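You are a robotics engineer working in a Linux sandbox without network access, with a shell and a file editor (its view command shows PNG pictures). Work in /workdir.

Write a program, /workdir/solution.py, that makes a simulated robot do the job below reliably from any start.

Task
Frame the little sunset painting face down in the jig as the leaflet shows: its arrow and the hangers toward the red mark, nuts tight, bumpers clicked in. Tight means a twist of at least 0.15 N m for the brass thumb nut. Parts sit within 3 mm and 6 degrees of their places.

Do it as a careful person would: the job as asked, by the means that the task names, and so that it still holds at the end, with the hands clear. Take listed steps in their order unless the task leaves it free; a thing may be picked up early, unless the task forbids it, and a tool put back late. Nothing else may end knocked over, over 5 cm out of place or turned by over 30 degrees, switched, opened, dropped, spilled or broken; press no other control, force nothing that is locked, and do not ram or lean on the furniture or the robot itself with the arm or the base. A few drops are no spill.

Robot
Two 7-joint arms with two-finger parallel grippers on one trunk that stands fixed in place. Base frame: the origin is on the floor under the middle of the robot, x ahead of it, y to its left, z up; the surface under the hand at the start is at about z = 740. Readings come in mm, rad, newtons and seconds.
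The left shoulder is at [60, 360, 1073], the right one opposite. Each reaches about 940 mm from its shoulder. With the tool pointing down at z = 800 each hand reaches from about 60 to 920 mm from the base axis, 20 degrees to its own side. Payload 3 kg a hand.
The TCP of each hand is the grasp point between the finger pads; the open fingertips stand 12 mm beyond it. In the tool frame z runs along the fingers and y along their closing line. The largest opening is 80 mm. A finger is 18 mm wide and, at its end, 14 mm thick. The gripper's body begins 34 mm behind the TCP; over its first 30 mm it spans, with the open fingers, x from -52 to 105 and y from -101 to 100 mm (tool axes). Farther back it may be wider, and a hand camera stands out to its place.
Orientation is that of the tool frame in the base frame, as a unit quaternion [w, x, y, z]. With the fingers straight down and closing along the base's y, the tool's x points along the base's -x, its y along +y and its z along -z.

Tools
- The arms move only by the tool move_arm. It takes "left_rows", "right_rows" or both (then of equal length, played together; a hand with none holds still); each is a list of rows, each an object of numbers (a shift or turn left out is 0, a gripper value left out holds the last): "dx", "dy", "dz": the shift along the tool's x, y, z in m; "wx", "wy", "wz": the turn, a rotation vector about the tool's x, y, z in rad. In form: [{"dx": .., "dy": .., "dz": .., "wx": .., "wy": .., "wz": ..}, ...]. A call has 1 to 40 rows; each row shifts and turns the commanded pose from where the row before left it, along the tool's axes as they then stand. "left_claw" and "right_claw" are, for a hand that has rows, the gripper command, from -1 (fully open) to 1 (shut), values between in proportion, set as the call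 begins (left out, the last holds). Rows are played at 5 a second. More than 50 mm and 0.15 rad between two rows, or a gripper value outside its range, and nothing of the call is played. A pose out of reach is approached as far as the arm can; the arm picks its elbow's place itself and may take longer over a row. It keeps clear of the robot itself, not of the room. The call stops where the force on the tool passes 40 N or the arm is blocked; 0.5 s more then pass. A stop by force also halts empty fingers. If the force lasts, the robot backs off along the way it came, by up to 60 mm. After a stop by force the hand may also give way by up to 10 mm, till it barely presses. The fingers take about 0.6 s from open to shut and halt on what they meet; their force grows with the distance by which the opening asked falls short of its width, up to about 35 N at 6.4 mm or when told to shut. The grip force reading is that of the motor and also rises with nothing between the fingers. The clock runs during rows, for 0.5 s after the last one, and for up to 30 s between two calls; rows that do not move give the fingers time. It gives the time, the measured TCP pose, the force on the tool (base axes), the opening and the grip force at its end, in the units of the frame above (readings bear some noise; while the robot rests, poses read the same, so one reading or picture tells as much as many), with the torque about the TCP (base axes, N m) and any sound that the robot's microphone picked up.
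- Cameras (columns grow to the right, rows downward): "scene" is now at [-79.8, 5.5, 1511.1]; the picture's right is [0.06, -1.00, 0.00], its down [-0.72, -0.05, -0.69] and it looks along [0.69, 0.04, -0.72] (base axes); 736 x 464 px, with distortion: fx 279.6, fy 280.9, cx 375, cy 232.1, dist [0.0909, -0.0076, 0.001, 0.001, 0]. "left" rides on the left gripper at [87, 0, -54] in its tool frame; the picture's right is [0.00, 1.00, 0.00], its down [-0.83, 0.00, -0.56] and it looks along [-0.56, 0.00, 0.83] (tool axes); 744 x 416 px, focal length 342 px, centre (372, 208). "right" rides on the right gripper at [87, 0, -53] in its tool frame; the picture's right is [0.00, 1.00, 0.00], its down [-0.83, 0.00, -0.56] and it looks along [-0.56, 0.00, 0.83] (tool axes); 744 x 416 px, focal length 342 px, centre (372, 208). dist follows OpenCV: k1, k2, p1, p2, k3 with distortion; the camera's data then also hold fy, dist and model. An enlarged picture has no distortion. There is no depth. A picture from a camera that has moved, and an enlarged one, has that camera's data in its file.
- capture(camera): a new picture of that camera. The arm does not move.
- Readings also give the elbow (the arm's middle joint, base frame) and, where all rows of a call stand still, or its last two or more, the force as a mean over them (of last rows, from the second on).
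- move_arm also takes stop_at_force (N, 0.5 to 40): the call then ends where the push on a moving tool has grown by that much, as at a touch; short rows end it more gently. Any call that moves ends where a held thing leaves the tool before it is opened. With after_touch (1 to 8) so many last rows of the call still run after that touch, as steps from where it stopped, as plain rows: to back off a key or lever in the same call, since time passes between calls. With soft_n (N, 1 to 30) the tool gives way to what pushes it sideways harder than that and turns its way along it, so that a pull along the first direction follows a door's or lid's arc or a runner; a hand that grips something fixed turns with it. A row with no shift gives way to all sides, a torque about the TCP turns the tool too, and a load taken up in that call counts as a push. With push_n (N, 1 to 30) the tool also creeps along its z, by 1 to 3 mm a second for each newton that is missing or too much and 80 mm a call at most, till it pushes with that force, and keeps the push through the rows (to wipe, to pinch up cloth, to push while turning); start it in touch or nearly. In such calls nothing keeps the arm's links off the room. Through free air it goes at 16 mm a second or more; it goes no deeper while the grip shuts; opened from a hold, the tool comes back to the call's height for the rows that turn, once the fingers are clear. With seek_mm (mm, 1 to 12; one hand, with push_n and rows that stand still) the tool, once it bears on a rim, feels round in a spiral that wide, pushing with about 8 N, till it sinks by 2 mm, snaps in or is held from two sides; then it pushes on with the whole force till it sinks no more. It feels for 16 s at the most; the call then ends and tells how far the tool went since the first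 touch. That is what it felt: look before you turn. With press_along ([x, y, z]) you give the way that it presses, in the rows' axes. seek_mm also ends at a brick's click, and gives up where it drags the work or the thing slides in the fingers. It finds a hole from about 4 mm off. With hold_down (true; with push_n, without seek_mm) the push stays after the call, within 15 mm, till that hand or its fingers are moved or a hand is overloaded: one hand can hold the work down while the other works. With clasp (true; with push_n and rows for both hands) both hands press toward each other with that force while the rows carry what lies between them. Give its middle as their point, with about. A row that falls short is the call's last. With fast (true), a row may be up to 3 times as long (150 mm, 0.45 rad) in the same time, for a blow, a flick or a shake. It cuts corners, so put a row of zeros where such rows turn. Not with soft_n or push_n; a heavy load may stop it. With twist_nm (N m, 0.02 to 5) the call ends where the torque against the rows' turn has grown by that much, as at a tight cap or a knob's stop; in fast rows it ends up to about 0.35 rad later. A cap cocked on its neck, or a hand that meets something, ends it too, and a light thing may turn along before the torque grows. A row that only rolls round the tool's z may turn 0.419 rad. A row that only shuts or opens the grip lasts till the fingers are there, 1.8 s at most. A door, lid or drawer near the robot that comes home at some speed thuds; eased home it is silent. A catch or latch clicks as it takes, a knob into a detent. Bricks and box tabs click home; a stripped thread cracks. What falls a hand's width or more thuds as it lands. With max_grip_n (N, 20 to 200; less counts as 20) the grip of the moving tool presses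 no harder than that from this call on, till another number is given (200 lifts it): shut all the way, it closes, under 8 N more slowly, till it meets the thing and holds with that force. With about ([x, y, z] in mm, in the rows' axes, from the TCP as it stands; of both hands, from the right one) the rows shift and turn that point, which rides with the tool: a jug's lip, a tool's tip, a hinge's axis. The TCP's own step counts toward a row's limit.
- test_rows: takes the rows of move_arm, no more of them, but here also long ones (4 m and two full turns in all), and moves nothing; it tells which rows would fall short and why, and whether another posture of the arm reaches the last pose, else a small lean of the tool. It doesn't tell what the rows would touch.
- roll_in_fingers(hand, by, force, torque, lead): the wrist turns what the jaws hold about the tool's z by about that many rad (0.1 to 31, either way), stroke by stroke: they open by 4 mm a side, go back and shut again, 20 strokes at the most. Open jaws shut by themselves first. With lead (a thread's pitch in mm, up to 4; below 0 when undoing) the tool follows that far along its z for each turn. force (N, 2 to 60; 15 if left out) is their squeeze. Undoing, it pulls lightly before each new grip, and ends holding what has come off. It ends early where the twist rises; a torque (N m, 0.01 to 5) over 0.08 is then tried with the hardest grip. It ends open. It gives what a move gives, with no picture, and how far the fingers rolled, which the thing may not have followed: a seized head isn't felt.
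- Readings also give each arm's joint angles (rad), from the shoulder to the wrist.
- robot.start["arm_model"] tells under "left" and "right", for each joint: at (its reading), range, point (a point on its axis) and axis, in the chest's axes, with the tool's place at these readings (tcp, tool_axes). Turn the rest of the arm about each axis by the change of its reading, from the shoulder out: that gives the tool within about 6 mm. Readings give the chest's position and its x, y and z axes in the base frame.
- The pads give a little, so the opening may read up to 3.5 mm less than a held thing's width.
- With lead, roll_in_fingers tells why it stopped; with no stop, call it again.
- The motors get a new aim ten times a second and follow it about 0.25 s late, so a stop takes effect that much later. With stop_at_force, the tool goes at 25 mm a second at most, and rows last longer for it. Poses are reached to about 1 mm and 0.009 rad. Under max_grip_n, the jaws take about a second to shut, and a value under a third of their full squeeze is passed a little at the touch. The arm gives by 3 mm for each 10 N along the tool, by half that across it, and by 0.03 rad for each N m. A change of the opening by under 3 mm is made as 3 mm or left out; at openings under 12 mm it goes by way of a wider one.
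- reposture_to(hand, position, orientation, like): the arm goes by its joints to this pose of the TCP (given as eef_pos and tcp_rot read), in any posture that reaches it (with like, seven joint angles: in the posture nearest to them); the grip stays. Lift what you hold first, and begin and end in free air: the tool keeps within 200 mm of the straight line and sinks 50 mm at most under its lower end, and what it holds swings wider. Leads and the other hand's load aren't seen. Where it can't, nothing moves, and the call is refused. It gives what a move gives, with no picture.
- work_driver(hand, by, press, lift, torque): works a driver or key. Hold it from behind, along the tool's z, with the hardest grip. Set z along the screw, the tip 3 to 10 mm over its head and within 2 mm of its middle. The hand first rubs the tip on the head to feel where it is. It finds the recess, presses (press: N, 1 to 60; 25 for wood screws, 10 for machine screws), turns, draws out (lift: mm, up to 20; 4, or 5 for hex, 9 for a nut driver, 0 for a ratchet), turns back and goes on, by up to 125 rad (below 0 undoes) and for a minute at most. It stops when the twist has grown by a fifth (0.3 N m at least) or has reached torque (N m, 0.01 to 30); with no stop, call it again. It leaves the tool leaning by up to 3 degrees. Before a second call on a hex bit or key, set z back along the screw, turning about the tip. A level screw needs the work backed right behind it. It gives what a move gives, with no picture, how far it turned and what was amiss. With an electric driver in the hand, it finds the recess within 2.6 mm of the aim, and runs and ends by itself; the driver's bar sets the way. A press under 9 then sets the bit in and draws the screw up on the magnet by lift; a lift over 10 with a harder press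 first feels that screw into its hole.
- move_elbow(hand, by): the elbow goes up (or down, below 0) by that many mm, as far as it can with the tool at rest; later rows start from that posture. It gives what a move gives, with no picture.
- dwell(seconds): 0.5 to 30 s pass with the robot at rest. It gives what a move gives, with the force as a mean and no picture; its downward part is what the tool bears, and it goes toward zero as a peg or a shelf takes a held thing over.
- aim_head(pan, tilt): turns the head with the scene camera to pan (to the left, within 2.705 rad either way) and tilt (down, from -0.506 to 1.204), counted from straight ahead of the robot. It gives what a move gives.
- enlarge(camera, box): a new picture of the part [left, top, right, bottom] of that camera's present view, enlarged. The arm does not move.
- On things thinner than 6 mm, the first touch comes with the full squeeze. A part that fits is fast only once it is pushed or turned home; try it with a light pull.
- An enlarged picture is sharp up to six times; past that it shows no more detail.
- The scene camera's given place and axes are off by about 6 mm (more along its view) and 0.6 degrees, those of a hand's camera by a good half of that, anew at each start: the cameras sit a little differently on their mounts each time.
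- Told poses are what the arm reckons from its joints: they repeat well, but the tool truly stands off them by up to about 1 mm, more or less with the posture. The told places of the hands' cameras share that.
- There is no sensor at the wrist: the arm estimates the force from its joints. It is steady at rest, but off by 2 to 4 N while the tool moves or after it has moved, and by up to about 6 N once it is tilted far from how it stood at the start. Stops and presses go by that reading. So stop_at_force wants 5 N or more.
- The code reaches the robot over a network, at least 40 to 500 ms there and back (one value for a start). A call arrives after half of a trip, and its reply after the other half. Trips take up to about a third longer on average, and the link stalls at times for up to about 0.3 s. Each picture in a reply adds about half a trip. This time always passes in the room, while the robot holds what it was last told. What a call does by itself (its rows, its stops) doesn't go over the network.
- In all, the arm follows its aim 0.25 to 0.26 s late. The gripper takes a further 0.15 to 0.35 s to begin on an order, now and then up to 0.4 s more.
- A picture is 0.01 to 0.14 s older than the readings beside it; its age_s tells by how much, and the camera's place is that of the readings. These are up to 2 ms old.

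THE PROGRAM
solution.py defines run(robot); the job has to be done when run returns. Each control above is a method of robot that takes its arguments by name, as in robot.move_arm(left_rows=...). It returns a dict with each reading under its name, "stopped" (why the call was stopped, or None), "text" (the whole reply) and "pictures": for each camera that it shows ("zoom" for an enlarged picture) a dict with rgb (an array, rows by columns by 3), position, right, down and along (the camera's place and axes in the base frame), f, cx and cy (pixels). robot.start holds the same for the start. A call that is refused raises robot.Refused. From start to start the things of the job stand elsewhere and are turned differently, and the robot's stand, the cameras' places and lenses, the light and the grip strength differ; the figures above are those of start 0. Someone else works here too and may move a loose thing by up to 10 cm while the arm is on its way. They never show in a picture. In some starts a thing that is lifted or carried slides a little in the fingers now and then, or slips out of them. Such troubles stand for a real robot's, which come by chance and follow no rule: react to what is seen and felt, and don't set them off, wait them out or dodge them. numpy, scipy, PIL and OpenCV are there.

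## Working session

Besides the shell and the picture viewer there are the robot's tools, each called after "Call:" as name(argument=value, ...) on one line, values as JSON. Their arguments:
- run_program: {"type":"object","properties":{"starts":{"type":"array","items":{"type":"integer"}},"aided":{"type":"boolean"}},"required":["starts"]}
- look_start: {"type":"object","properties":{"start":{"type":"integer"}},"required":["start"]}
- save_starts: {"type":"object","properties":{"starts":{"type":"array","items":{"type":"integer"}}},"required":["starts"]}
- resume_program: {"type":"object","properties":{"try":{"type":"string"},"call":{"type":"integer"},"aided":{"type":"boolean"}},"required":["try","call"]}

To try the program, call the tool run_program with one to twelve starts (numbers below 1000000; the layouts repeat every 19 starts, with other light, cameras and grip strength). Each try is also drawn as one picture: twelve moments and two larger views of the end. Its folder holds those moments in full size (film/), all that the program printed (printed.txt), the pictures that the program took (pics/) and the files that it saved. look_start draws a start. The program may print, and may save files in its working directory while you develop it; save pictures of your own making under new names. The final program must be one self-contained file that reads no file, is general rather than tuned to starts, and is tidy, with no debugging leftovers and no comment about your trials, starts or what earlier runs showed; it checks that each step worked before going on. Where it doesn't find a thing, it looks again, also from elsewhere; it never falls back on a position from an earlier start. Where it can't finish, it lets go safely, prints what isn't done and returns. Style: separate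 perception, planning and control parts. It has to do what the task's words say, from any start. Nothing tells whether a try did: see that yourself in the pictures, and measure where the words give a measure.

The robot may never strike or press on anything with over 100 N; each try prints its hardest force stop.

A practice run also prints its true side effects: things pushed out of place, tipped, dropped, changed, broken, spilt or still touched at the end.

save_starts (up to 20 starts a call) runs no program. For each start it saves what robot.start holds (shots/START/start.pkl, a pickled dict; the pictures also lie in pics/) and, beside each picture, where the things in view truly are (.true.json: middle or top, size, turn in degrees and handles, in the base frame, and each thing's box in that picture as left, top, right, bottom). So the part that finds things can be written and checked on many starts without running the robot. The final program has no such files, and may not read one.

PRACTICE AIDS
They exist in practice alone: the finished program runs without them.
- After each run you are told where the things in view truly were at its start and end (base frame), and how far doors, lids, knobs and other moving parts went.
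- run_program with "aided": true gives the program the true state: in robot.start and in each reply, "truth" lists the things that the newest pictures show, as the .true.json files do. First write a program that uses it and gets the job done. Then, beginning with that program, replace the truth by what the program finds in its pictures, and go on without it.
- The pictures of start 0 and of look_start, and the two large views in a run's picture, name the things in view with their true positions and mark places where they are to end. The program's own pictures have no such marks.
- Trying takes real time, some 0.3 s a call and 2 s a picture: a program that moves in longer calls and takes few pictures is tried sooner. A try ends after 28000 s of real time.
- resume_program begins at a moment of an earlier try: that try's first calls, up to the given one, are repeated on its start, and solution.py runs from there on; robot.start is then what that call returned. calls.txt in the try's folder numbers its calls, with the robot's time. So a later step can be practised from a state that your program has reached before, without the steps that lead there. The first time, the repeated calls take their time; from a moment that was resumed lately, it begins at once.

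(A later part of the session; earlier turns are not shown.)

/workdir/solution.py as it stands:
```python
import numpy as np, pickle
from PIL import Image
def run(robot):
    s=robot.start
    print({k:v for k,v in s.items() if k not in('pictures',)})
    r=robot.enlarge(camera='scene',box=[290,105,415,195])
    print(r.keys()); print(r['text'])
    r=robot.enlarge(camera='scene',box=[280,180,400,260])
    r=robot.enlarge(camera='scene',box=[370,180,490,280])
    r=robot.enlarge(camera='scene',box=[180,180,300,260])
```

View /workdir/runs/002_start0/film.png

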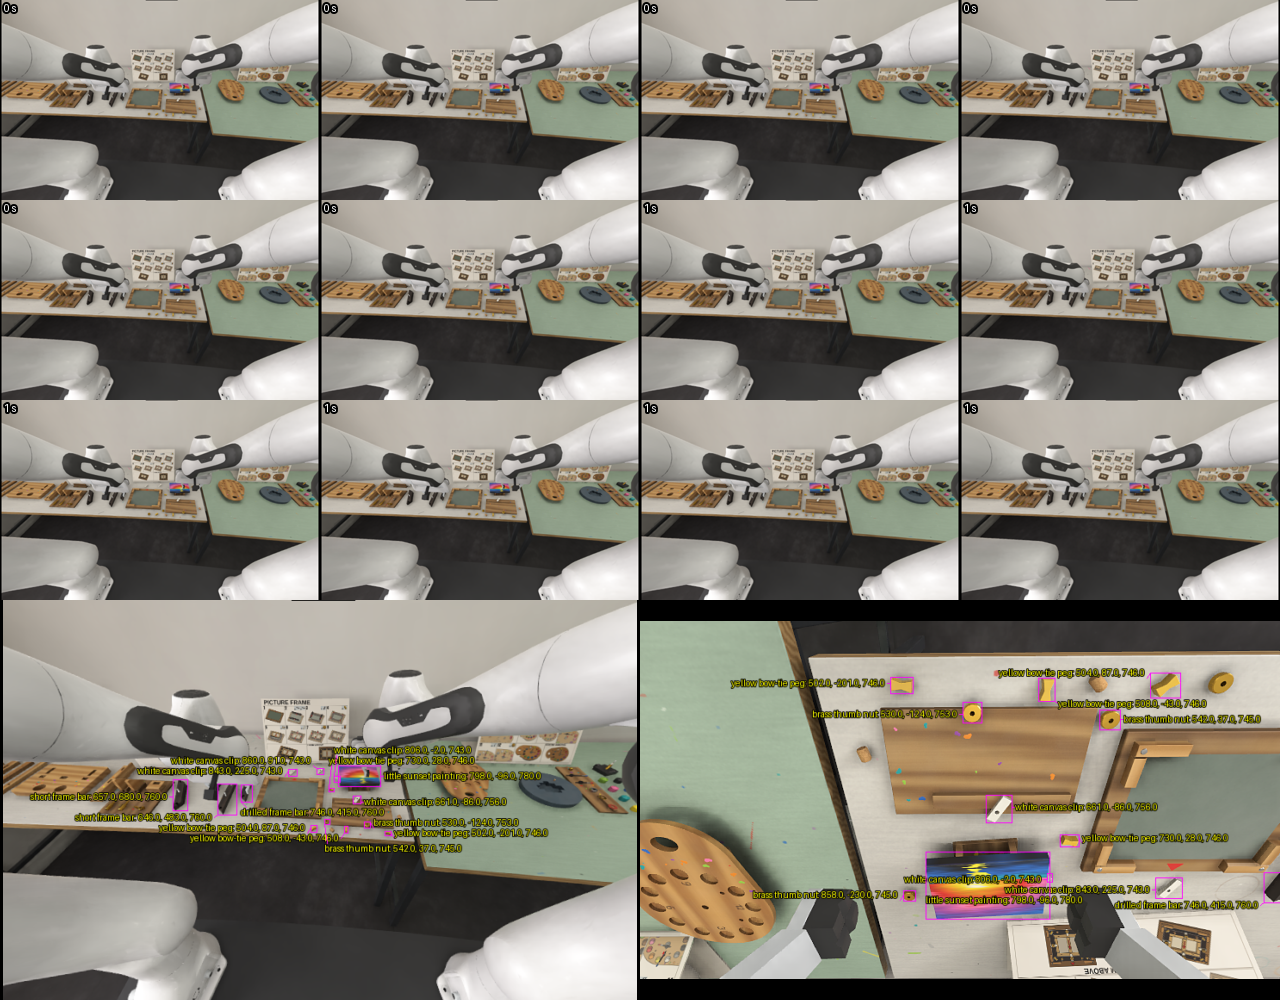

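View /workdir/runs/002_start0/pics/001_zoom.png

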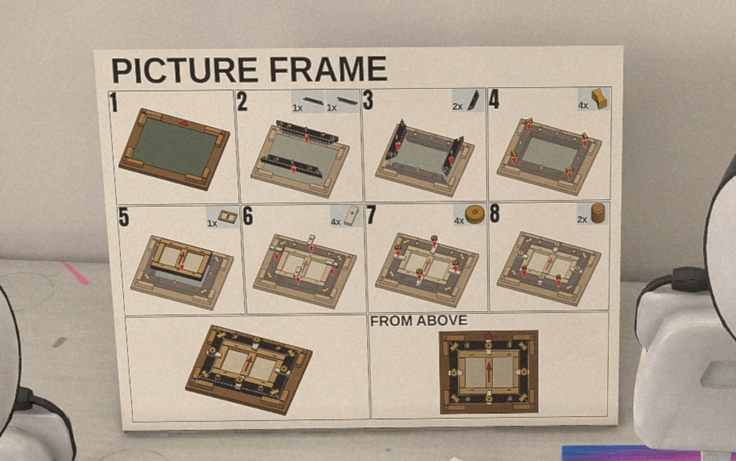

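View /workdir/runs/002_start0/pics/002_zoom.png

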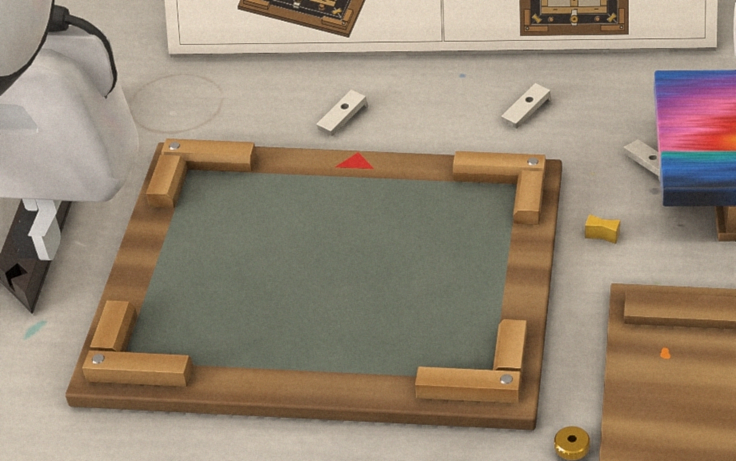

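View /workdir/runs/002_start0/pics/003_zoom.png

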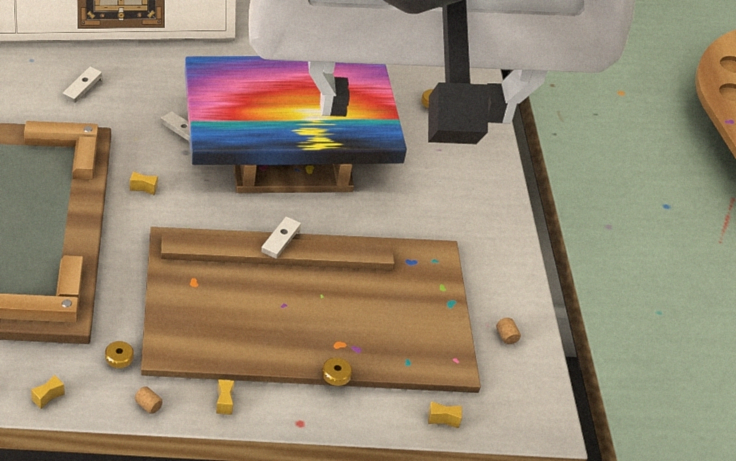

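```bash
cd /workdir; cat > survey.py <<'E'
import json,pickle,glob
import numpy as np, cv2
for s in range(19):
    d=pickle.load(open(f'shots/{s}/start.pkl','rb'))
    print('== start',s,d['left_eef_pos'],d['right_eef_pos'],d['chest position'],d['head pan, tilt'],d['chest axes'][0])
    seen={}
    for c in('scene','left','right'):
        for t in json.load(open(f'shots/{s}/pics/000_{c}.true.json'))['things']:
            seen[(t['name'],tuple(t['centre']))]=t
    for k in sorted(seen):
        t=seen[k]; print('   ',t['name'],t['centre'],t['size'],t['yaw'],t['tilt'],t['foot_top_z'],{a:b for a,b in t.items() if a not in('name','centre','size','yaw','tilt','foot_top_z','box')} or '')
E
python3 survey.py > survey.txt; head -130 survey.txt; grep == survey.txt; cut -c1-25 survey.txt | grep -v == | sed 's/\[.*//' | sort | uniq -c; ls shots/0/pics
python3 - <<'E'
import cv2,numpy as np
ims=[cv2.imread(f'/workdir/shots/{s}/pics/000_scene.png') for s in range(19)]
print([i.shape for i in ims])
for k in range(0,19,4):
    a=[cv2.resize(i,(736,464)) for i in ims[k:k+4]]
    while len(a)<4:a.append(a[0]*0)
    cv2.imwrite(f'/workdir/pics/ov{k}.png',np.vstack([np.hstack(a[:2]),np.hstack(a[2:])]))
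E
```

```text
== start 0 [447.7, 324.0, 996.7] [518.2, -137.1, 1025.7] [0.1, -0.2, 1072.9] [0.065, 0.806] [1.0, -0.0002, 0.0]
    brass thumb nut [530.0, -124.0, 753.0] [22.0, 22.0, 11.0] -139.0 0 [748.0, 759.0] 
    brass thumb nut [542.0, 37.0, 745.0] [22.0, 22.0, 11.0] -169.0 0 [740.0, 751.0] 
    brass thumb nut [858.0, -230.0, 745.0] [22.0, 22.0, 11.0] 33.0 0 [740.0, 751.0] 
    drilled frame bar [746.0, 415.0, 760.0] [231.0, 32.0, 41.0] 2.0 0 [740.0, 781.0] 
    hanger frame bar [761.0, 553.0, 760.0] [231.0, 32.0, 41.0] -4.0 0 [740.0, 781.0] 
    little sunset painting [798.0, -96.0, 780.0] [178.0, 127.0, 16.0] -86.0 0 [772.0, 788.0] 
    short frame bar [646.0, 483.0, 760.0] [180.0, 32.0, 41.0] 1.0 0 [740.0, 781.0] 
    short frame bar [657.0, 680.0, 760.0] [180.0, 32.0, 41.0] -160.0 0 [740.0, 781.0] 
    white canvas clip [661.0, -86.0, 756.0] [14.0, 42.0, 11.0] 61.0 0 [751.0, 762.0] 
    white canvas clip [806.0, -2.0, 743.0] [14.0, 42.0, 11.0] -48.0 7 [735.0, 751.0] 
    white canvas clip [843.0, 225.0, 743.0] [14.0, 42.0, 11.0] 60.0 7 [735.0, 751.0] 
    white canvas clip [860.0, 91.0, 743.0] [14.0, 42.0, 11.0] 56.0 7 [735.0, 751.0] 
    yellow bow-tie peg [502.0, -201.0, 746.0] [22.0, 12.0, 13.0] 83.0 0 [740.0, 753.0] 
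    yellow bow-tie peg [504.0, 87.0, 746.0] [22.0, 12.0, 13.0] -48.0 0 [740.0, 753.0] 
    yellow bow-tie peg [508.0, -43.0, 746.0] [22.0, 12.0, 13.0] -2.0 0 [740.0, 753.0] 
    yellow bow-tie peg [730.0, 28.0, 746.0] [22.0, 12.0, 13.0] -102.0 0 [740.0, 753.0] 
== start 1 [582.9, 147.9, 1066.3] [501.2, -282.9, 1046.9] [0.1, -0.1, 1073.1] [0.059, 0.857] [1.0, -0.0002, 0.0]
    brass thumb nut [436.0, 36.0, 745.0] [22.0, 22.0, 11.0] 126.0 0 [740.0, 751.0] 
    brass thumb nut [616.0, -95.0, 745.0] [22.0, 22.0, 11.0] -180.0 0 [740.0, 751.0] 
    brass thumb nut [638.0, -329.0, 745.0] [22.0, 22.0, 11.0] 45.0 0 [740.0, 751.0] 
    drilled frame bar [580.0, 306.0, 760.0] [231.0, 32.0, 41.0] 175.0 0 [740.0, 781.0] 
    hanger frame bar [621.0, 428.0, 760.0] [231.0, 32.0, 41.0] 1.0 0 [740.0, 781.0] 
    little sunset painting [700.0, -192.0, 780.0] [178.0, 127.0, 16.0] -77.0 0 [772.0, 788.0] 
    short frame bar [562.0, 366.0, 760.0] [180.0, 32.0, 41.0] 2.0 0 [740.0, 781.0] 
    short frame bar [612.0, 567.0, 760.0] [180.0, 32.0, 41.0] 145.0 0 [740.0, 781.0] 
    white canvas clip [431.0, -49.0, 743.0] [14.0, 42.0, 11.0] 109.0 7 [735.0, 751.0] 
    white canvas clip [495.0, -51.0, 745.0] [14.0, 42.0, 11.0] 97.0 180 [740.0, 751.0] 
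    white canvas clip [587.0, 131.0, 755.0] [14.0, 42.0, 11.0] 29.0 7 [747.0, 763.0] 
    white canvas clip [603.0, 33.0, 755.0] [14.0, 42.0, 11.0] 49.0 7 [747.0, 763.0] 
    yellow bow-tie peg [424.0, -105.0, 754.0] [22.0, 12.0, 13.0] 104.0 0 [748.0, 761.0] 
    yellow bow-tie peg [588.0, -319.0, 746.0] [22.0, 12.0, 13.0] 92.0 0 [740.0, 753.0] 
    yellow bow-tie peg [594.0, -59.0, 746.0] [22.0, 12.0, 13.0] -167.0 0 [740.0, 753.0] 
    yellow bow-tie peg [670.0, -89.0, 746.0] [22.0, 12.0, 13.0] -171.0 0 [740.0, 753.0] 
== start 2 [650.4, 204.9, 1006.9] [568.5, -360.6, 1081.8] [-0.1, -0.1, 1073.0] [0.045, 0.799] [1.0, -0.0002, 0.0]
    brass thumb nut [509.0, 158.0, 745.0] [22.0, 22.0, 11.0] -74.0 0 [740.0, 751.0] 
    brass thumb nut [663.0, -308.0, 753.0] [22.0, 22.0, 11.0] -166.0 0 [748.0, 759.0] 
    brass thumb nut [833.0, 72.0, 745.0] [22.0, 22.0, 11.0] 10.0 0 [740.0, 751.0] 
    drilled frame bar [703.0, 296.0, 760.0] [231.0, 32.0, 41.0] -8.0 0 [740.0, 781.0] 
    hanger frame bar [630.0, 457.0, 760.0] [231.0, 32.0, 41.0] 2.0 0 [740.0, 781.0] 
    little sunset painting [791.0, -208.0, 780.0] [178.0, 127.0, 16.0] -91.0 0 [772.0, 788.0] 
    short frame bar [732.0, 371.0, 760.0] [180.0, 32.0, 41.0] -1.0 0 [740.0, 781.0] 
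    short frame bar [732.0, 552.0, 760.0] [180.0, 32.0, 41.0] -23.0 0 [740.0, 781.0] 
    white canvas clip [499.0, 80.0, 743.0] [14.0, 42.0, 11.0] -108.0 7 [735.0, 751.0] 
    white canvas clip [512.0, 19.0, 743.0] [14.0, 42.0, 11.0] 159.0 7 [735.0, 751.0] 
    white canvas clip [571.0, -183.0, 751.0] [14.0, 42.0, 11.0] 171.0 7 [743.0, 759.0] 
    white canvas clip [830.0, -59.0, 743.0] [14.0, 42.0, 11.0] -72.0 7 [735.0, 751.0] 
    yellow bow-tie peg [535.0, -190.0, 754.0] [22.0, 12.0, 13.0] 39.0 0 [748.0, 761.0] 
    yellow bow-tie peg [615.0, -109.0, 754.0] [22.0, 12.0, 13.0] 93.0 0 [748.0, 761.0] 
    yellow bow-tie peg [673.0, -387.0, 746.0] [22.0, 12.0, 13.0] 33.0 0 [740.0, 753.0] 
    yellow bow-tie peg [836.0, 27.0, 746.0] [22.0, 12.0, 13.0] 113.0 0 [740.0, 753.0] 
== start 3 [543.8, 155.2, 1000.5] [543.0, -362.2, 1058.8] [0.1, -0.0, 1073.0] [0.117, 0.902] [1.0, -0.0002, 0.0]
    brass thumb nut [445.0, -65.0, 745.0] [22.0, 22.0, 11.0] 171.0 0 [740.0, 751.0] 
    brass thumb nut [467.0, -169.0, 753.0] [22.0, 22.0, 11.0] 102.0 0 [748.0, 759.0] 
    brass thumb nut [581.0, -87.0, 745.0] [22.0, 22.0, 11.0] -118.0 0 [740.0, 751.0] 
    drilled frame bar [513.0, 314.0, 760.0] [231.0, 32.0, 41.0] -2.0 0 [740.0, 781.0] 
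    hanger frame bar [526.0, 439.0, 760.0] [231.0, 32.0, 41.0] -35.0 0 [740.0, 781.0] 
    little sunset painting [656.0, -223.0, 780.0] [178.0, 127.0, 16.0] -83.0 0 [772.0, 788.0] 
    short frame bar [636.0, 575.0, 760.0] [180.0, 32.0, 41.0] 170.0 0 [740.0, 781.0] 
    short frame bar [692.0, 202.0, 760.0] [180.0, 32.0, 41.0] 85.0 0 [740.0, 781.0] 
    white canvas clip [347.0, -193.0, 743.0] [14.0, 42.0, 11.0] -53.0 7 [735.0, 751.0] 
    white canvas clip [502.0, 110.0, 755.0] [14.0, 42.0, 11.0] 168.0 7 [747.0, 763.0] 
    white canvas clip [540.0, -367.0, 743.0] [14.0, 42.0, 11.0] 117.0 7 [735.0, 751.0] 
    white canvas clip [586.0, 75.0, 755.0] [14.0, 42.0, 11.0] -58.0 7 [747.0, 763.0] 
    yellow bow-tie peg [434.0, -252.0, 754.0] [22.0, 12.0, 13.0] 103.0 0 [748.0, 761.0] 
    yellow bow-tie peg [468.0, -246.0, 754.0] [22.0, 12.0, 13.0] 117.0 0 [748.0, 761.0] 
    yellow bow-tie peg [487.0, -308.0, 754.0] [22.0, 12.0, 13.0] -98.0 0 [748.0, 761.0] 
    yellow bow-tie peg [692.0, -77.0, 746.0] [22.0, 12.0, 13.0] -46.0 0 [740.0, 753.0] 
== start 4 [480.7, 67.3, 985.3] [497.3, -369.1, 1024.5] [0.1, -0.1, 1072.9] [0.002, 0.929] [1.0, 0.0, 0.0]
    brass thumb nut [337.0, -487.0, 750.0] [22.0, 22.0, 11.0] -9.0 90 [736.0, 764.0] 
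    brass thumb nut [347.0, -176.0, 749.0] [22.0, 22.0, 11.0] 56.0 39 [735.0, 763.0] 
    brass thumb nut [351.0, -312.0, 753.0] [22.0, 22.0, 11.0] 40.0 0 [748.0, 759.0] 
    drilled frame bar [556.0, 151.0, 760.0] [231.0, 32.0, 41.0] -5.0 0 [740.0, 781.0] 
    hanger frame bar [509.0, 302.0, 760.0] [231.0, 32.0, 41.0] 6.0 0 [740.0, 781.0] 
    little sunset painting [579.0, -342.0, 780.0] [178.0, 127.0, 16.0] -89.0 0 [772.0, 788.0] 
    short frame bar [396.0, 405.0, 760.0] [180.0, 32.0, 41.0] 167.0 0 [740.0, 781.0] 
    short frame bar [534.0, 216.0, 760.0] [180.0, 32.0, 41.0] 176.0 0 [740.0, 781.0] 
    white canvas clip [342.0, 3.0, 750.0] [14.0, 42.0, 11.0] -48.0 12 [740.0, 759.0] 
    white canvas clip [409.0, -324.0, 751.0] [14.0, 42.0, 11.0] -149.0 7 [743.0, 759.0] 
    white canvas clip [427.0, -524.0, 743.0] [14.0, 42.0, 11.0] 41.0 7 [735.0, 751.0] 
    white canvas clip [612.0, -496.0, 743.0] [14.0, 42.0, 11.0] 107.0 7 [735.0, 751.0] 
    yellow bow-tie peg [488.0, -294.0, 746.0] [22.0, 12.0, 13.0] 109.0 90 [740.0, 752.0] 
    yellow bow-tie peg [499.0, -519.0, 746.0] [22.0, 12.0, 13.0] -54.0 0 [740.0, 753.0] 
    yellow bow-tie peg [603.0, -221.0, 746.0] [22.0, 12.0, 13.0] -105.0 0 [740.0, 753.0] 
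    yellow bow-tie peg [633.0, -175.0, 746.0] [22.0, 12.0, 13.0] -160.0 0 [740.0, 753.0] 
== start 5 [567.4, 254.2, 1026.5] [539.5, -180.3, 1006.6] [-0.0, -0.0, 1073.0] [0.021, 0.88] [1.0, -0.0002, 0.0]
    brass thumb nut [398.0, -68.0, 745.0] [22.0, 22.0, 11.0] 119.0 0 [740.0, 751.0] 
    brass thumb nut [615.0, -407.0, 745.0] [22.0, 22.0, 11.0] 114.0 0 [740.0, 751.0] 
    brass thumb nut [721.0, 36.0, 745.0] [22.0, 22.0, 11.0] 65.0 0 [740.0, 751.0] 
    drilled frame bar [580.0, 257.0, 760.0] [231.0, 32.0, 41.0] -3.0 0 [740.0, 781.0] 
    hanger frame bar [498.0, 395.0, 760.0] [231.0, 32.0, 41.0] -178.0 0 [740.0, 781.0] 
    little sunset painting [713.0, -174.0, 780.0] [178.0, 127.0, 16.0] -95.0 0 [772.0, 788.0] 
    short frame bar [555.0, 472.0, 760.0] [180.0, 32.0, 41.0] -178.0 0 [740.0, 781.0] 
    short frame bar [605.0, 320.0, 760.0] [180.0, 32.0, 41.0] 7.0 0 [740.0, 781.0] 
    white canvas clip [422.0, -7.0, 743.0] [14.0, 42.0, 11.0] 118.0 7 [735.0, 751.0] 
    white canvas clip [557.0, -334.0, 756.0] [14.0, 42.0, 11.0] 13.0 6 [748.0, 763.0] 
    white canvas clip [592.0, 101.0, 755.0] [14.0, 42.0, 11.0] -11.0 7 [747.0, 763.0] 
    white canvas clip [642.0, -45.0, 755.0] [14.0, 42.0, 11.0] 67.0 7 [747.0, 763.0] 
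    yellow bow-tie peg [408.0, 144.0, 746.0] [22.0, 12.0, 13.0] 119.0 0 [740.0, 753.0] 
    yellow bow-tie peg [439.0, -116.0, 746.0] [22.0, 12.0, 13.0] 16.0 0 [740.0, 753.0] 
    yellow bow-tie peg [499.0, -343.0, 754.0] [22.0, 12.0, 13.0] -49.0 0 [748.0, 761.0] 
    yellow bow-tie peg [608.0, -194.0, 746.0] [22.0, 12.0, 13.0] 149.0 0 [740.0, 753.0] 
== start 6 [542.2, 127.7, 1011.3] [474.0, -269.9, 1034.7] [-0.2, 0.0, 1073.1] [-0.056, 0.834] [1.0, -0.0002, 0.0]
    brass thumb nut [464.0, -16.0, 745.0] [22.0, 22.0, 11.0] -164.0 0 [740.0, 751.0] 
    brass thumb nut [523.0, -470.0, 745.0] [22.0, 22.0, 11.0] 80.0 0 [740.0, 751.0] 
    brass thumb nut [540.0, -429.0, 753.0] [22.0, 22.0, 11.0] 45.0 0 [748.0, 759.0] 
    drilled frame bar [589.0, 184.0, 760.0] [231.0, 32.0, 41.0] -172.0 0 [740.0, 781.0] 
    hanger frame bar [657.0, 332.0, 760.0] [231.0, 32.0, 41.0] -3.0 0 [740.0, 781.0] 
    little sunset painting [743.0, -317.0, 780.0] [178.0, 127.0, 16.0] -93.0 0 [772.0, 788.0] 
    short frame bar [627.0, 261.0, 760.0] [180.0, 32.0, 41.0] 6.0 0 [740.0, 781.0] 
    short frame bar [640.0, 417.0, 760.0] [180.0, 32.0, 41.0] 10.0 0 [740.0, 781.0] 
    white canvas clip [446.0, -335.0, 743.0] [14.0, 42.0, 11.0] 24.0 7 [735.0, 751.0] 
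    white canvas clip [447.0, -196.0, 743.0] [14.0, 42.0, 11.0] 151.0 7 [735.0, 751.0] 
    white canvas clip [514.0, -193.0, 748.0] [14.0, 42.0, 11.0] 156.0 0 [743.0, 754.0] 
    white canvas clip [544.0, -381.0, 751.0] [14.0, 42.0, 11.0] -52.0 7 [743.0, 759.0] 
    yellow bow-tie peg [448.0, -262.0, 746.0] [22.0, 12.0, 13.0] 94.0 0 [740.0, 753.0] 
    yellow bow-tie peg [475.0, -91.0, 746.0] [22.0, 12.0, 13.0] 45.0 0 [740.0, 753.0] 
    yellow bow-tie peg [556.0, -210.0, 754.0] [22.0, 12.0, 13.0] 27.0 0 [748.0, 761.0] 
    yellow bow-tie peg [744.0, -171.0, 746.0] [22.0, 12.0, 13.0] -145.0 0 [740.0, 753.0] 
== start 7 [447.3, 269.9, 1042.9] [576.7, -152.5, 1022.4] [-0.0, -0.1, 1073.1] [0.216, 0.929] [1.0, -0.0002, 0.0]
    brass thumb nut [466.0, -21.0, 750.0] [22.0, 22.0, 11.0] -172.0 90 [736.0, 764.0] 
    brass thumb nut [508.0, -321.0, 745.0] [22.0, 22.0, 11.0] -99.0 0 [740.0, 751.0] 
    brass thumb nut [584.0, -25.0, 745.0] [22.0, 22.0, 11.0] -119.0 0 [740.0, 751.0] 
    drilled frame bar [535.0, 358.0, 760.0] [231.0, 32.0, 41.0] 0.0 0 [740.0, 781.0] 
    hanger frame bar [513.0, 469.0, 760.0] [231.0, 32.0, 41.0] 157.0 0 [740.0, 781.0] 
    little sunset painting [650.0, -172.0, 780.0] [178.0, 127.0, 16.0] -95.0 0 [772.0, 788.0] 
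    short frame bar [616.0, 614.0, 760.0] [180.0, 32.0, 41.0] 24.0 0 [740.0, 781.0] 
    short frame bar [695.0, 224.0, 760.0] [180.0, 32.0, 41.0] -93.0 0 [740.0, 781.0] 
    white canvas clip [407.0, -11.0, 753.0] [14.0, 42.0, 11.0] 162.0 13 [743.0, 763.0] 
    white canvas clip [571.0, 118.0, 755.0] [14.0, 42.0, 11.0] 24.0 7 [747.0, 763.0] 
== start 0 [447.7, 324.0, 996.7] [518.2, -137.1, 1025.7] [0.1, -0.2, 1072.9] [0.065, 0.806] [1.0, -0.0002, 0.0]
== start 1 [582.9, 147.9, 1066.3] [501.2, -282.9, 1046.9] [0.1, -0.1, 1073.1] [0.059, 0.857] [1.0, -0.0002, 0.0]
== start 2 [650.4, 204.9, 1006.9] [568.5, -360.6, 1081.8] [-0.1, -0.1, 1073.0] [0.045, 0.799] [1.0, -0.0002, 0.0]
== start 3 [543.8, 155.2, 1000.5] [543.0, -362.2, 1058.8] [0.1, -0.0, 1073.0] [0.117, 0.902] [1.0, -0.0002, 0.0]
== start 4 [480.7, 67.3, 985.3] [497.3, -369.1, 1024.5] [0.1, -0.1, 1072.9] [0.002, 0.929] [1.0, 0.0, 0.0]
== start 5 [567.4, 254.2, 1026.5] [539.5, -180.3, 1006.6] [-0.0, -0.0, 1073.0] [0.021, 0.88] [1.0, -0.0002, 0.0]
== start 6 [542.2, 127.7, 1011.3] [474.0, -269.9, 1034.7] [-0.2, 0.0, 1073.1] [-0.056, 0.834] [1.0, -0.0002, 0.0]
== start 7 [447.3, 269.9, 1042.9] [576.7, -152.5, 1022.4] [-0.0, -0.1, 1073.1] [0.216, 0.929] [1.0, -0.0002, 0.0]
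== start 8 [558.4, 234.4, 1083.3] [504.9, -177.5, 1086.4] [0.0, -0.0, 1072.8] [0.117, 0.902] [1.0, -0.0002, 0.0]
== start 9 [495.8, 239.9, 1060.0] [587.1, -308.2, 1080.3] [0.2, -0.1, 1073.0] [0.147, 0.813] [1.0, -0.0002, 0.0]
== start 10 [545.1, 168.5, 1002.1] [619.1, -318.2, 1033.0] [-0.2, -0.0, 1073.0] [0.105, 0.827] [1.0, -0.0002, 0.0]
== start 11 [479.6, 72.8, 1032.4] [532.0, -398.3, 1024.6] [0.0, 0.0, 1073.0] [0.023, 0.878] [1.0, -0.0002, 0.0]
== start 12 [501.8, 251.1, 1000.1] [624.2, -222.3, 1079.2] [-0.0, -0.2, 1073.0] [0.12, 0.826] [1.0, -0.0002, 0.0]
== start 13 [532.6, 334.6, 1058.1] [619.5, -213.2, 1070.8] [0.0, 0.1, 1072.8] [0.187, 0.855] [1.0, -0.0002, 0.0]
== start 14 [530.9, 130.8, 999.6] [559.4, -362.8, 1036.5] [0.2, -0.1, 1073.0] [0.026, 0.812] [1.0, -0.0002, 0.0]
== start 15 [644.2, 219.7, 1045.2] [514.6, -219.2, 1004.2] [0.1, -0.1, 1073.0] [0.033, 0.874] [1.0, -0.0002, 0.0]
== start 16 [511.8, 378.6, 1028.2] [610.7, -149.6, 994.2] [0.2, 0.0, 1073.0] [0.239, 0.881] [1.0, -0.0002, 0.0]
== start 17 [416.7, 312.1, 989.2] [407.7, -46.6, 1054.6] [0.0, 0.2, 1073.1] [0.276, 0.895] [1.0, 0.0, 0.0]
== start 18 [620.4, 284.3, 1022.2] [493.2, -223.4, 1034.3] [-0.1, 0.1, 1072.9] [0.096, 0.824] [1.0, -0.0002, 0.0]
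     58     brass thumb nut 
     19     drilled frame bar 
     19     hanger frame bar 
     19     little sunset paintin
     38     short frame bar 
     76     white canvas clip 
     75     yellow bow-tie peg 
000_left.json
000_left.png
000_left.true.json
000_right.json
000_right.png
000_right.true.json
000_scene.json
000_scene.png
000_scene.true.json
[(464, 736, 3), (464, 736, 3), (464, 736, 3), (464, 736, 3), (464, 736, 3), (464, 736, 3), (464, 736, 3), (464, 736, 3), (464, 736, 3), (464, 736, 3), (464, 736, 3), (464, 736, 3), (464, 736, 3), (464, 736, 3), (464, 736, 3), (464, 736, 3), (464, 736, 3), (464, 736, 3), (464, 736, 3)]
```

```bash
cd /workdir; tail -n +131 survey.txt | sed 's/\.0//g; s/\[22, 22, 11\]//; s/\[14, 42, 11\]//; s/\[22, 12, 13\]//; s/\[231, 32, 41\]//; s/\[180, 32, 41\]//; s/\[178, 127, 16\]//; s/brass thumb//; s/yellow bow-tie//; s/white canvas//; s/frame bar//;s/little sunset//; s/  */ /g' | tr '\n' ';' | sed 's/== /\n/g'
```

```text
 clip [573, 168, 755] -84 7 [747, 763] ; clip [665, -289, 743] 7 7 [735, 751] ; peg [373, 178, 746] 136 0 [740, 753] ; peg [461, -307, 746] -36 0 [740, 753] ; peg [521, -16, 746] -18 0 [740, 753] ; peg [674, -18, 746] 82 0 [740, 753] ;
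start 8 [558.4, 234.4, 1083.3] [504.9, -177.5, 1086.4] [0, -0, 1072.8] [0.117, 0.902] [1, -0002, 0]; nut [346, -180, 745] -175 0 [740, 751] ; nut [375, 9, 745] -161 0 [740, 751] ; nut [610, -276, 745] 59 0 [740, 751] ; drilled [538, 346, 760] 6 0 [740, 781] ; hanger [518, 500, 760] -3 0 [740, 781] ; painting [626, -171, 780] -88 0 [772, 788] ; short [470, 420, 760] -179 0 [740, 781] ; short [623, 608, 760] 0 0 [740, 781] ; clip [363, -83, 747] -70 5 [740, 755] ; clip [459, -52, 751] 67 7 [743, 759] ; clip [560, -315, 743] -15 7 [735, 751] ; clip [737, -59, 743] 68 7 [735, 751] ; peg [371, -260, 751] 6 37 [739, 763] ; peg [372, -292, 746] 138 0 [740, 753] ; peg [615, -27, 746] 0 0 [740, 753] ; peg [685, -46, 746] 130 0 [740, 753] ;
start 9 [495.8, 239.9, 1060] [587.1, -308.2, 1080.3] [0.2, -0.1, 1073] [0.147, 0.813] [1, -0002, 0]; nut [516, 179, 745] 102 0 [740, 751] ; nut [558, -75, 753] -63 0 [748, 759] ; nut [750, -52, 745] 136 0 [740, 751] ; drilled [731, 349, 760] 5 0 [740, 781] ; hanger [751, 472, 760] 0 0 [740, 781] ; painting [770, -147, 780] -88 0 [772, 788] ; short [696, 415, 760] -4 0 [740, 781] ; short [699, 631, 760] -16 0 [740, 781] ; clip [695, -20, 743] 9 7 [735, 751] ; clip [703, 249, 755] 122 7 [747, 763] ; clip [834, 219, 743] 13 7 [735, 751] ; clip [868, 146, 743] 175 7 [735, 751] ; peg [498, -227, 746] 42 0 [740, 753] ; peg [545, -329, 746] 99 0 [740, 753] ; peg [583, -314, 746] -106 0 [740, 753] ; peg [622, -262, 754] 44 0 [748, 761] ;
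start 10 [545.1, 168.5, 1002.1] [619.1, -318.2, 1033] [-0.2, -0, 1073] [0.105, 0.827] [1, -0002, 0]; nut [489, -243, 745] -59 0 [740, 751] ; nut [533, 56, 745] -105 0 [740, 751] ; nut [635, -370, 745] 3 0 [740, 751] ; drilled [715, 300, 760] -8 0 [740, 781] ; hanger [726, 446, 760] 3 0 [740, 781] ; painting [803, -237, 780] -91 0 [772, 788] ; short [606, 366, 760] -1 0 [740, 781] ; short [766, 568, 760] -15 0 [740, 781] ; clip [500, -88, 743] -84 7 [735, 751] ; clip [528, 266, 743] 132 7 [735, 751] ; clip [541, -212, 748] -103 0 [743, 754] ; clip [740, -79, 743] -154 7 [735, 751] ; peg [522, 107, 746] 155 0 [740, 753] ; peg [550, -358, 746] -166 0 [740, 753] ; peg [586, -101, 754] -25 0 [748, 761] ; peg [813, -363, 746] 133 0 [740, 753] ;
start 11 [479.6, 72.8, 1032.4] [532, -398.3, 1024.6] [0, 0, 1073] [023, 0.878] [1, -0002, 0]; nut [447, 67, 749] -64 41 [735, 762] ; nut [491, 196, 745] -82 0 [740, 751] ; nut [628, -445, 745] -140 0 [740, 751] ; drilled [734, 95, 760] 94 0 [740, 781] ; hanger [650, 341, 760] 9 0 [740, 781] ; painting [668, -300, 780] -86 0 [772, 788] ; short [530, 455, 760] -6 0 [740, 781] ; short [578, 251, 760] 6 0 [740, 781] ; clip [415, -98, 743] -114 7 [735, 751] ; clip [457, -18, 755] 14 7 [747, 763] ; clip [487, -241, 751] 118 7 [743, 759] ; clip [761, -163, 743] 11 7 [735, 751] ; peg [386, -140, 746] 168 0 [740, 753] ; peg [453, -462, 746] 4 0 [740, 753] ; peg [546, -456, 746] -117 0 [740, 753] ; peg [718, -160, 746] 57 0 [740, 753] ;
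start 12 [501.8, 251.1, 1000.1] [624.2, -222.3, 1079.2] [-0, -0.2, 1073] [0.12, 0.826] [1, -0002, 0]; nut [449, 77, 745] -119 0 [740, 751] ; nut [671, -302, 745] 167 0 [740, 751] ; nut [818, 61, 745] 39 0 [740, 751] ; drilled [597, 293, 760] -1 0 [740, 781] ; hanger [612, 460, 760] -11 0 [740, 781] ; painting [792, -201, 780] -80 0 [772, 788] ; short [548, 356, 760] 3 0 [740, 781] ; short [565, 556, 760] 171 0 [740, 781] ; clip [488, -332, 748] -157 19 [735, 760] ; clip [561, -308, 751] -156 7 [743, 759] ; clip [627, 201, 755] 133 7 [747, 763] ; clip [817, -37, 743] -84 7 [735, 751] ; peg [449, -202, 746] -62 0 [740, 753] ; peg [465, -106, 746] 71 0 [740, 753] ; peg [476, 6, 746] 128 0 [740, 753] ; peg [583, -72, 751] -121 30 [739, 763] ;
start 13 [532.6, 334.6, 1058.1] [619.5, -213.2, 1070.8] [0, 0.1, 1072.8] [0.187, 0.855] [1, -0002, 0]; nut [454, -127, 745] 90 0 [740, 751] ; nut [635, -113, 749] -118 51 [735, 764] ; nut [729, -303, 745] 121 0 [740, 751] ; drilled [625, 355, 760] -3 0 [740, 781] ; hanger [601, 487, 760] -1 0 [740, 781] ; painting [746, -162, 780] -88 0 [772, 788] ; short [596, 414, 760] -2 0 [740, 781] ; short [810, 559, 760] -177 0 [740, 781] ; clip [452, 74, 743] -99 7 [735, 751] ; clip [626, -268, 748] 141 0 [743, 754] ; clip [635, 174, 755] -164 7 [747, 763] ; clip [704, 201, 755] 93 7 [747, 763] ; peg [468, 26, 746] -111 0 [740, 753] ; peg [501, -218, 754] 32 0 [748, 761] ; peg [633, -8, 746] 152 0 [740, 753] ; peg [792, 118, 746] 159 0 [740, 753] ;
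start 14 [530.9, 130.8, 999.6] [559.4, -362.8, 1036.5] [0.2, -0.1, 1073] [026, 0.812] [1, -0002, 0]; nut [513, -87, 745] 3 0 [740, 751] ; nut [514, 17, 745] -25 0 [740, 751] ; nut [520, -328, 747] 121 27 [736, 759] ; nut [861, 5, 745] 17 0 [740, 751] ; drilled [749, 252, 760] -9 0 [740, 781] ; hanger [719, 426, 760] 175 0 [740, 781] ; painting [780, -255, 780] -90 0 [772, 788] ; short [608, 518, 760] 9 0 [740, 781] ; short [775, 342, 760] -4 0 [740, 781] ; clip [596, -137, 751] -44 18 [739, 762] ; clip [637, -406, 743] 20 7 [735, 751] ; clip [724, 53, 755] 81 7 [747, 763] ; clip [820, -116, 743] 170 7 [735, 751] ; peg [557, -410, 746] 40 0 [740, 753] ; peg [615, -340, 754] -155 0 [748, 761] ; peg [789, -405, 746] -131 0 [740, 753] ;
start 15 [644.2, 219.7, 1045.2] [514.6, -219.2, 1004.2] [0.1, -0.1, 1073] [033, 0.874] [1, -0002, 0]; nut [374, 110, 745] -18 0 [740, 751] ; nut [437, -151, 753] -77 0 [748, 759] ; nut [697, -10, 745] -26 0 [740, 751] ; drilled [605, 251, 760] -170 0 [740, 781] ; hanger [499, 384, 760] 6 0 [740, 781] ; painting [710, -235, 780] -105 0 [772, 788] ; short [545, 460, 760] -3 0 [740, 781] ; short [569, 322, 760] 0 0 [740, 781] ; clip [392, -421, 743] -151 7 [735, 751] ; clip [394, 44, 743] 10 7 [735, 751] ; clip [576, 79, 755] 100 7 [747, 763] ; clip [577, -132, 743] -171 7 [735, 751] ; peg [347, -90, 746] -145 0 [740, 753] ; peg [350, -6, 746] 69 0 [740, 753] ; peg [351, -416, 746] 87 0 [740, 753] ; peg [534, -155, 746] -173 0 [740, 753] ;
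start 16 [511.8, 378.6, 1028.2] [610.7, -149.6, 994.2] [0.2, 0, 1073] [0.239, 0.881] [1, -0002, 0]; nut [348, -109, 745] -98 0 [740, 751] ; nut [367, 196, 745] 68 0 [740, 751] ; nut [466, -237, 750] 156 55 [735, 764] ; drilled [550, 398, 760] 4 0 [740, 781] ; hanger [636, 697, 760] 2 0 [740, 781] ; painting [639, -142, 780] -91 0 [772, 788] ; short [491, 596, 760] 28 0 [740, 781] ; short [535, 472, 760] 0 0 [740, 781] ; clip [363, 81, 743] 43 7 [735, 751] ; clip [378, -241, 747] 78 90 [740, 754] ; clip [442, -179, 751] -115 7 [743, 759] ; clip [539, 49, 747] -120 90 [740, 754] ; peg [383, -54, 754] 72 0 [748, 761] ; peg [458, 37, 746] -177 0 [740, 753] ; peg [542, -34, 746] -88 90 [740, 752] ; peg [572, -28, 746] 13 0 [740, 753] ;
start 17 [416.7, 312.1, 989.2] [407.7, -46.6, 1054.6] [0, 0.2, 1073.1] [0.276, 0.895] [1, 0, 0]; nut [393, -134, 745] 95 0 [740, 751] ; nut [446, -255, 745] -107 0 [740, 751] ; nut [580, -266, 745] -14 0 [740, 751] ; drilled [577, 406, 760] 6 0 [740, 781] ; hanger [571, 539, 760] 2 0 [740, 781] ; painting [670, -110, 780] -83 0 [772, 788] ; short [528, 690, 760] 161 0 [740, 781] ; short [601, 474, 760] -3 0 [740, 781] ; clip [438, 96, 745] 6 180 [740, 751] ; clip [512, -267, 743] 93 7 [735, 751] ; clip [582, 40, 745] -100 180 [740, 751] ; clip [629, 150, 755] 159 7 [747, 763] ; peg [416, 231, 746] -20 0 [740, 753] ; peg [425, 37, 746] -164 0 [740, 753] ; peg [485, -224, 754] -114 0 [748, 761] ; peg [725, 191, 746] -48 0 [740, 753] ;
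start 18 [620.4, 284.3, 1022.2] [493.2, -223.4, 1034.3] [-0.1, 0.1, 1072.9] [096, 0.824] [1, -0002, 0]; nut [488, -1, 745] 129 0 [740, 751] ; nut [574, -168, 753] -137 0 [748, 759] ; nut [678, -48, 749] -33 40 [735, 763] ; drilled [670, 297, 760] 0 0 [740, 781] ; hanger [617, 443, 760] 3 0 [740, 781] ; painting [824, -158, 780] -124 0 [772, 788] ; short [627, 555, 760] -20 0 [740, 781] ; short [652, 367, 760] -166 0 [740, 781] ; clip [442, -72, 743] 162 7 [735, 751] ; clip [446, -244, 743] -166 7 [735, 751] ; clip [592, -298, 751] -47 7 [743, 759] ; clip [690, -167, 743] 16 7 [735, 751] ; peg [483, -175, 754] -175 0 [748, 761] ; peg [520, -369, 746] -16 0 [740, 753] ; peg [573, -364, 746] -14 0 [740, 753] ; peg [780, -330, 746] -49 0 [740, 753] ;
```

View /workdir/pics/ov0.png

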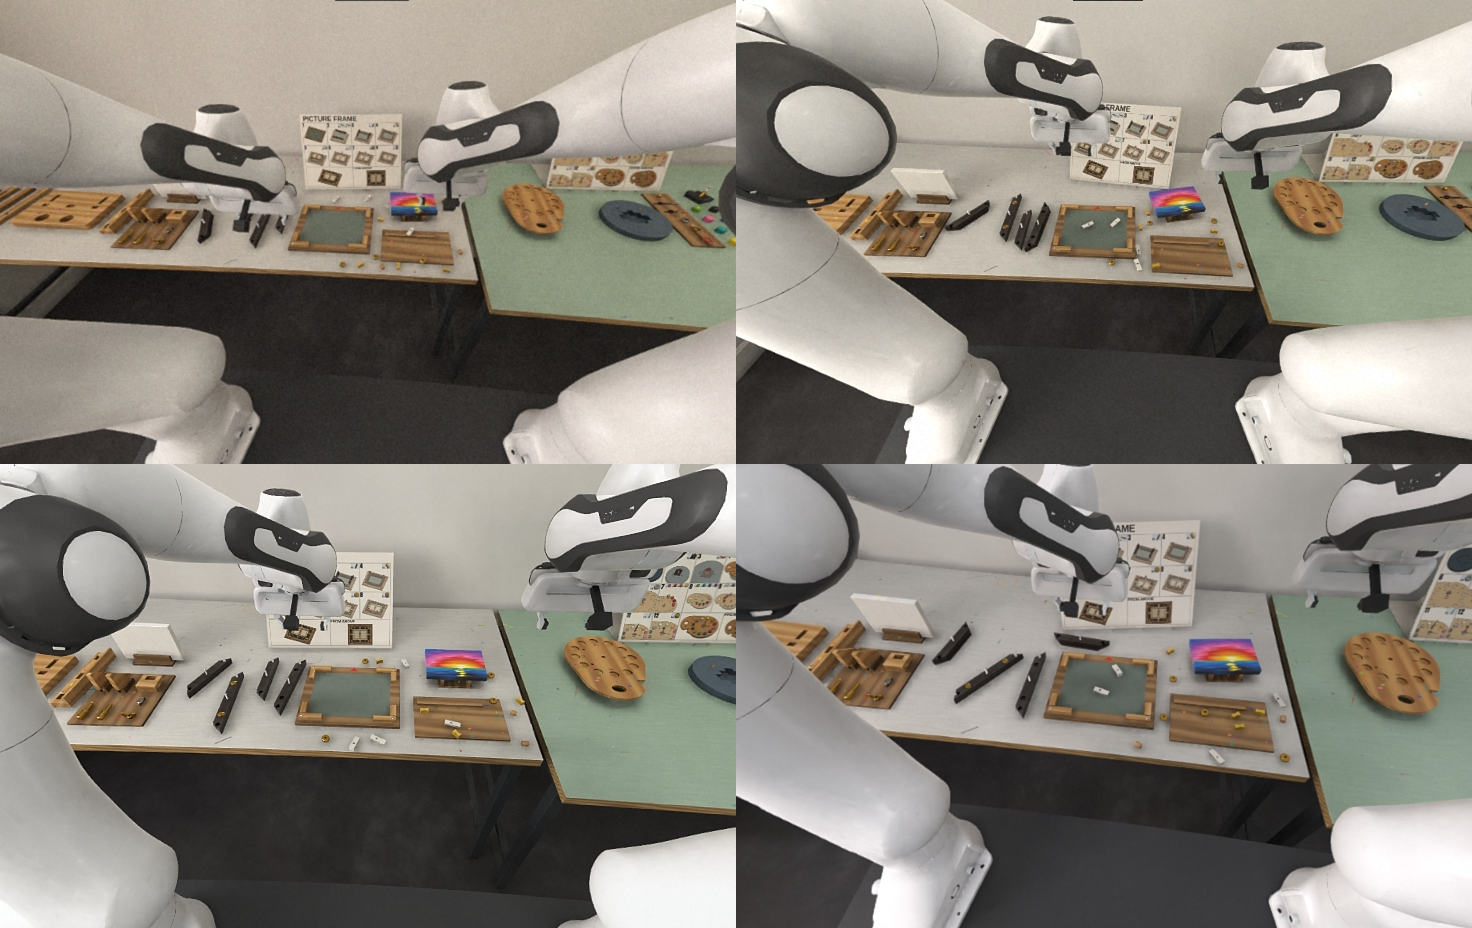

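View /workdir/pics/ov4.png

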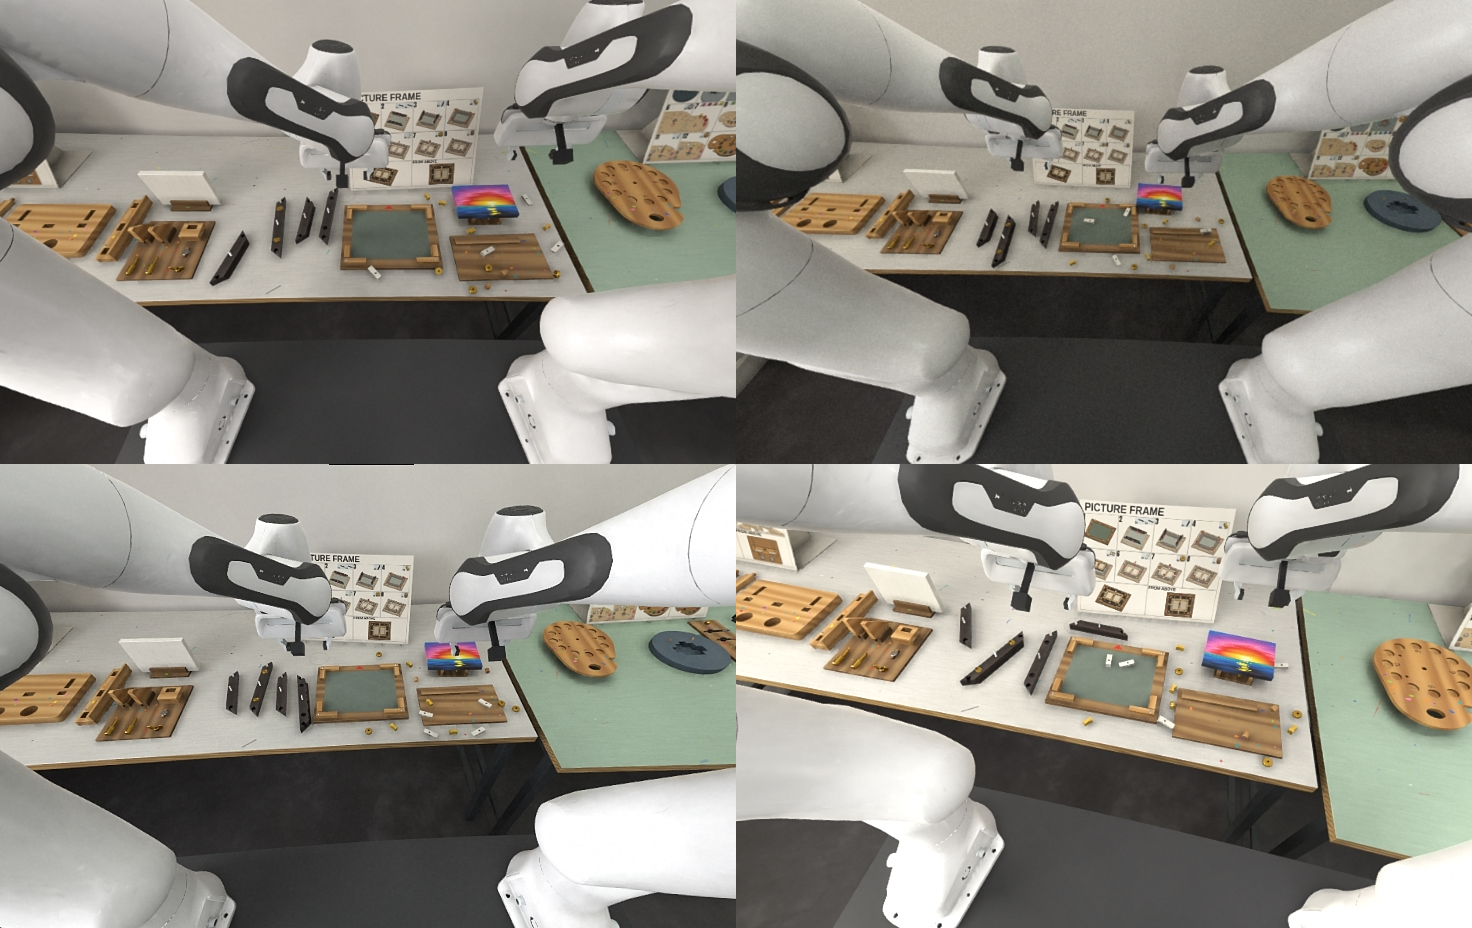

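```bash
mkdir -p /workdir/dev; cd /workdir; cat > dev/base0.py <<'E'
import numpy as np, time, pickle
from scipy.spatial.transform import Rotation as Rot
def quat2R(q): return Rot.from_quat([q[1],q[2],q[3],q[0]]).as_matrix()
DOWN=np.array([[-1.,0,0],[0,1,0],[0,0,-1]])
def Rz(a): return Rot.from_euler('z',a,degrees=True).as_matrix()
def Ry(a): return Rot.from_euler('y',a,degrees=True).as_matrix()
def Rx(a): return Rot.from_euler('x',a,degrees=True).as_matrix()
class B:
    def __init__(s,robot):
        s.r=robot; s.st=robot.start
    def pose(s,h): return np.array(s.st[h+'_eef_pos']),quat2R(s.st[h+'_tcp_rot'])
    def rows(s,p0,R0,p1,R1,step=45,astep=0.14):
        rv=Rot.from_matrix(R0.T@R1).as_rotvec()
        n=int(max(1,np.ceil(np.linalg.norm(p1-p0)/step),np.ceil(np.linalg.norm(rv)/astep)))
        out=[];R=R0
        for i in range(n):
            d=R.T@(p1-p0)/n/1000
            out.append(dict(dx=d[0],dy=d[1],dz=d[2],wx=rv[0]/n,wy=rv[1]/n,wz=rv[2]/n))
            R=R@Rot.from_rotvec(rv/n).as_matrix()
        return [{k:float(v) for k,v in o.items()} for o in out]
    def go(s,h,p,R,step=45,**kw):
        p0,R0=s.pose(h)
        t=time.time()
        r=s.r.move_arm(**{h+'_rows':s.rows(p0,R0,np.array(p,float),R,step)},**kw)
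        s.st=r
        p1,R1=s.pose(h)
        print('go',h,np.round(p,1),'err',np.round(p1-p,1),np.round(np.degrees(Rot.from_matrix(R1@R.T).as_rotvec()),2),r['stopped'],'t',r['time_s'],'real',round(time.time()-t,2),'F',r[h+'_wrist_force'],'q',r[h+'_joint angles'])
        return r
    def look(s,h,target,dist,yaw=0,pitch=34):
        """camera looks at target from dist, pitch from vertical"""
        R=Rz(yaw)@Ry(-(pitch-34))@DOWN
        al=R@np.array([-0.5627,0,0.8267])
        cam=np.array(target)-al*dist
        return s.go(h,cam-R@np.array([87,0,-54.]),R)
    def zoom(s,h,k=2,c=(372,208)):
        t=time.time()
        w,hh=372/k,208/k
        r=s.r.enlarge(camera=h,box=[c[0]-w,c[1]-hh,c[0]+w,c[1]+hh])
        print('zoom real',round(time.time()-t,2),r['pictures']['zoom']['rgb'].shape)
        return r['pictures']['zoom']
E
cat dev/base0.py > solution.py; cat >> solution.py <<'E'
def run(robot):
    b=B(robot)
    r=b.look('left',[746,415,765],260,0,20)
    print(r['text']); print(r.keys()); print(type(r['pictures']),list(r['pictures']))
    print({k:v for k,v in r['pictures']['left'].items() if k!='rgb'})
    b.zoom('left',1.5)
    b.look('left',[761,553,765],260,0,20)
    b.zoom('left',1.5)
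    b.look('left',[761,553,765],230,80,45)
    b.zoom('left',1.5)
    b.look('left',[746,415,765],230,-80,45)
    b.zoom('left',1.5)
    b.look('left',[746,415,765],400,0,20)
    b.look('right',[930,130,900],330,0,70)
    b.zoom('right',1.0)
    print([m for m in dir(robot) if not m.startswith('_')])
E
```

```text
(no output)
```

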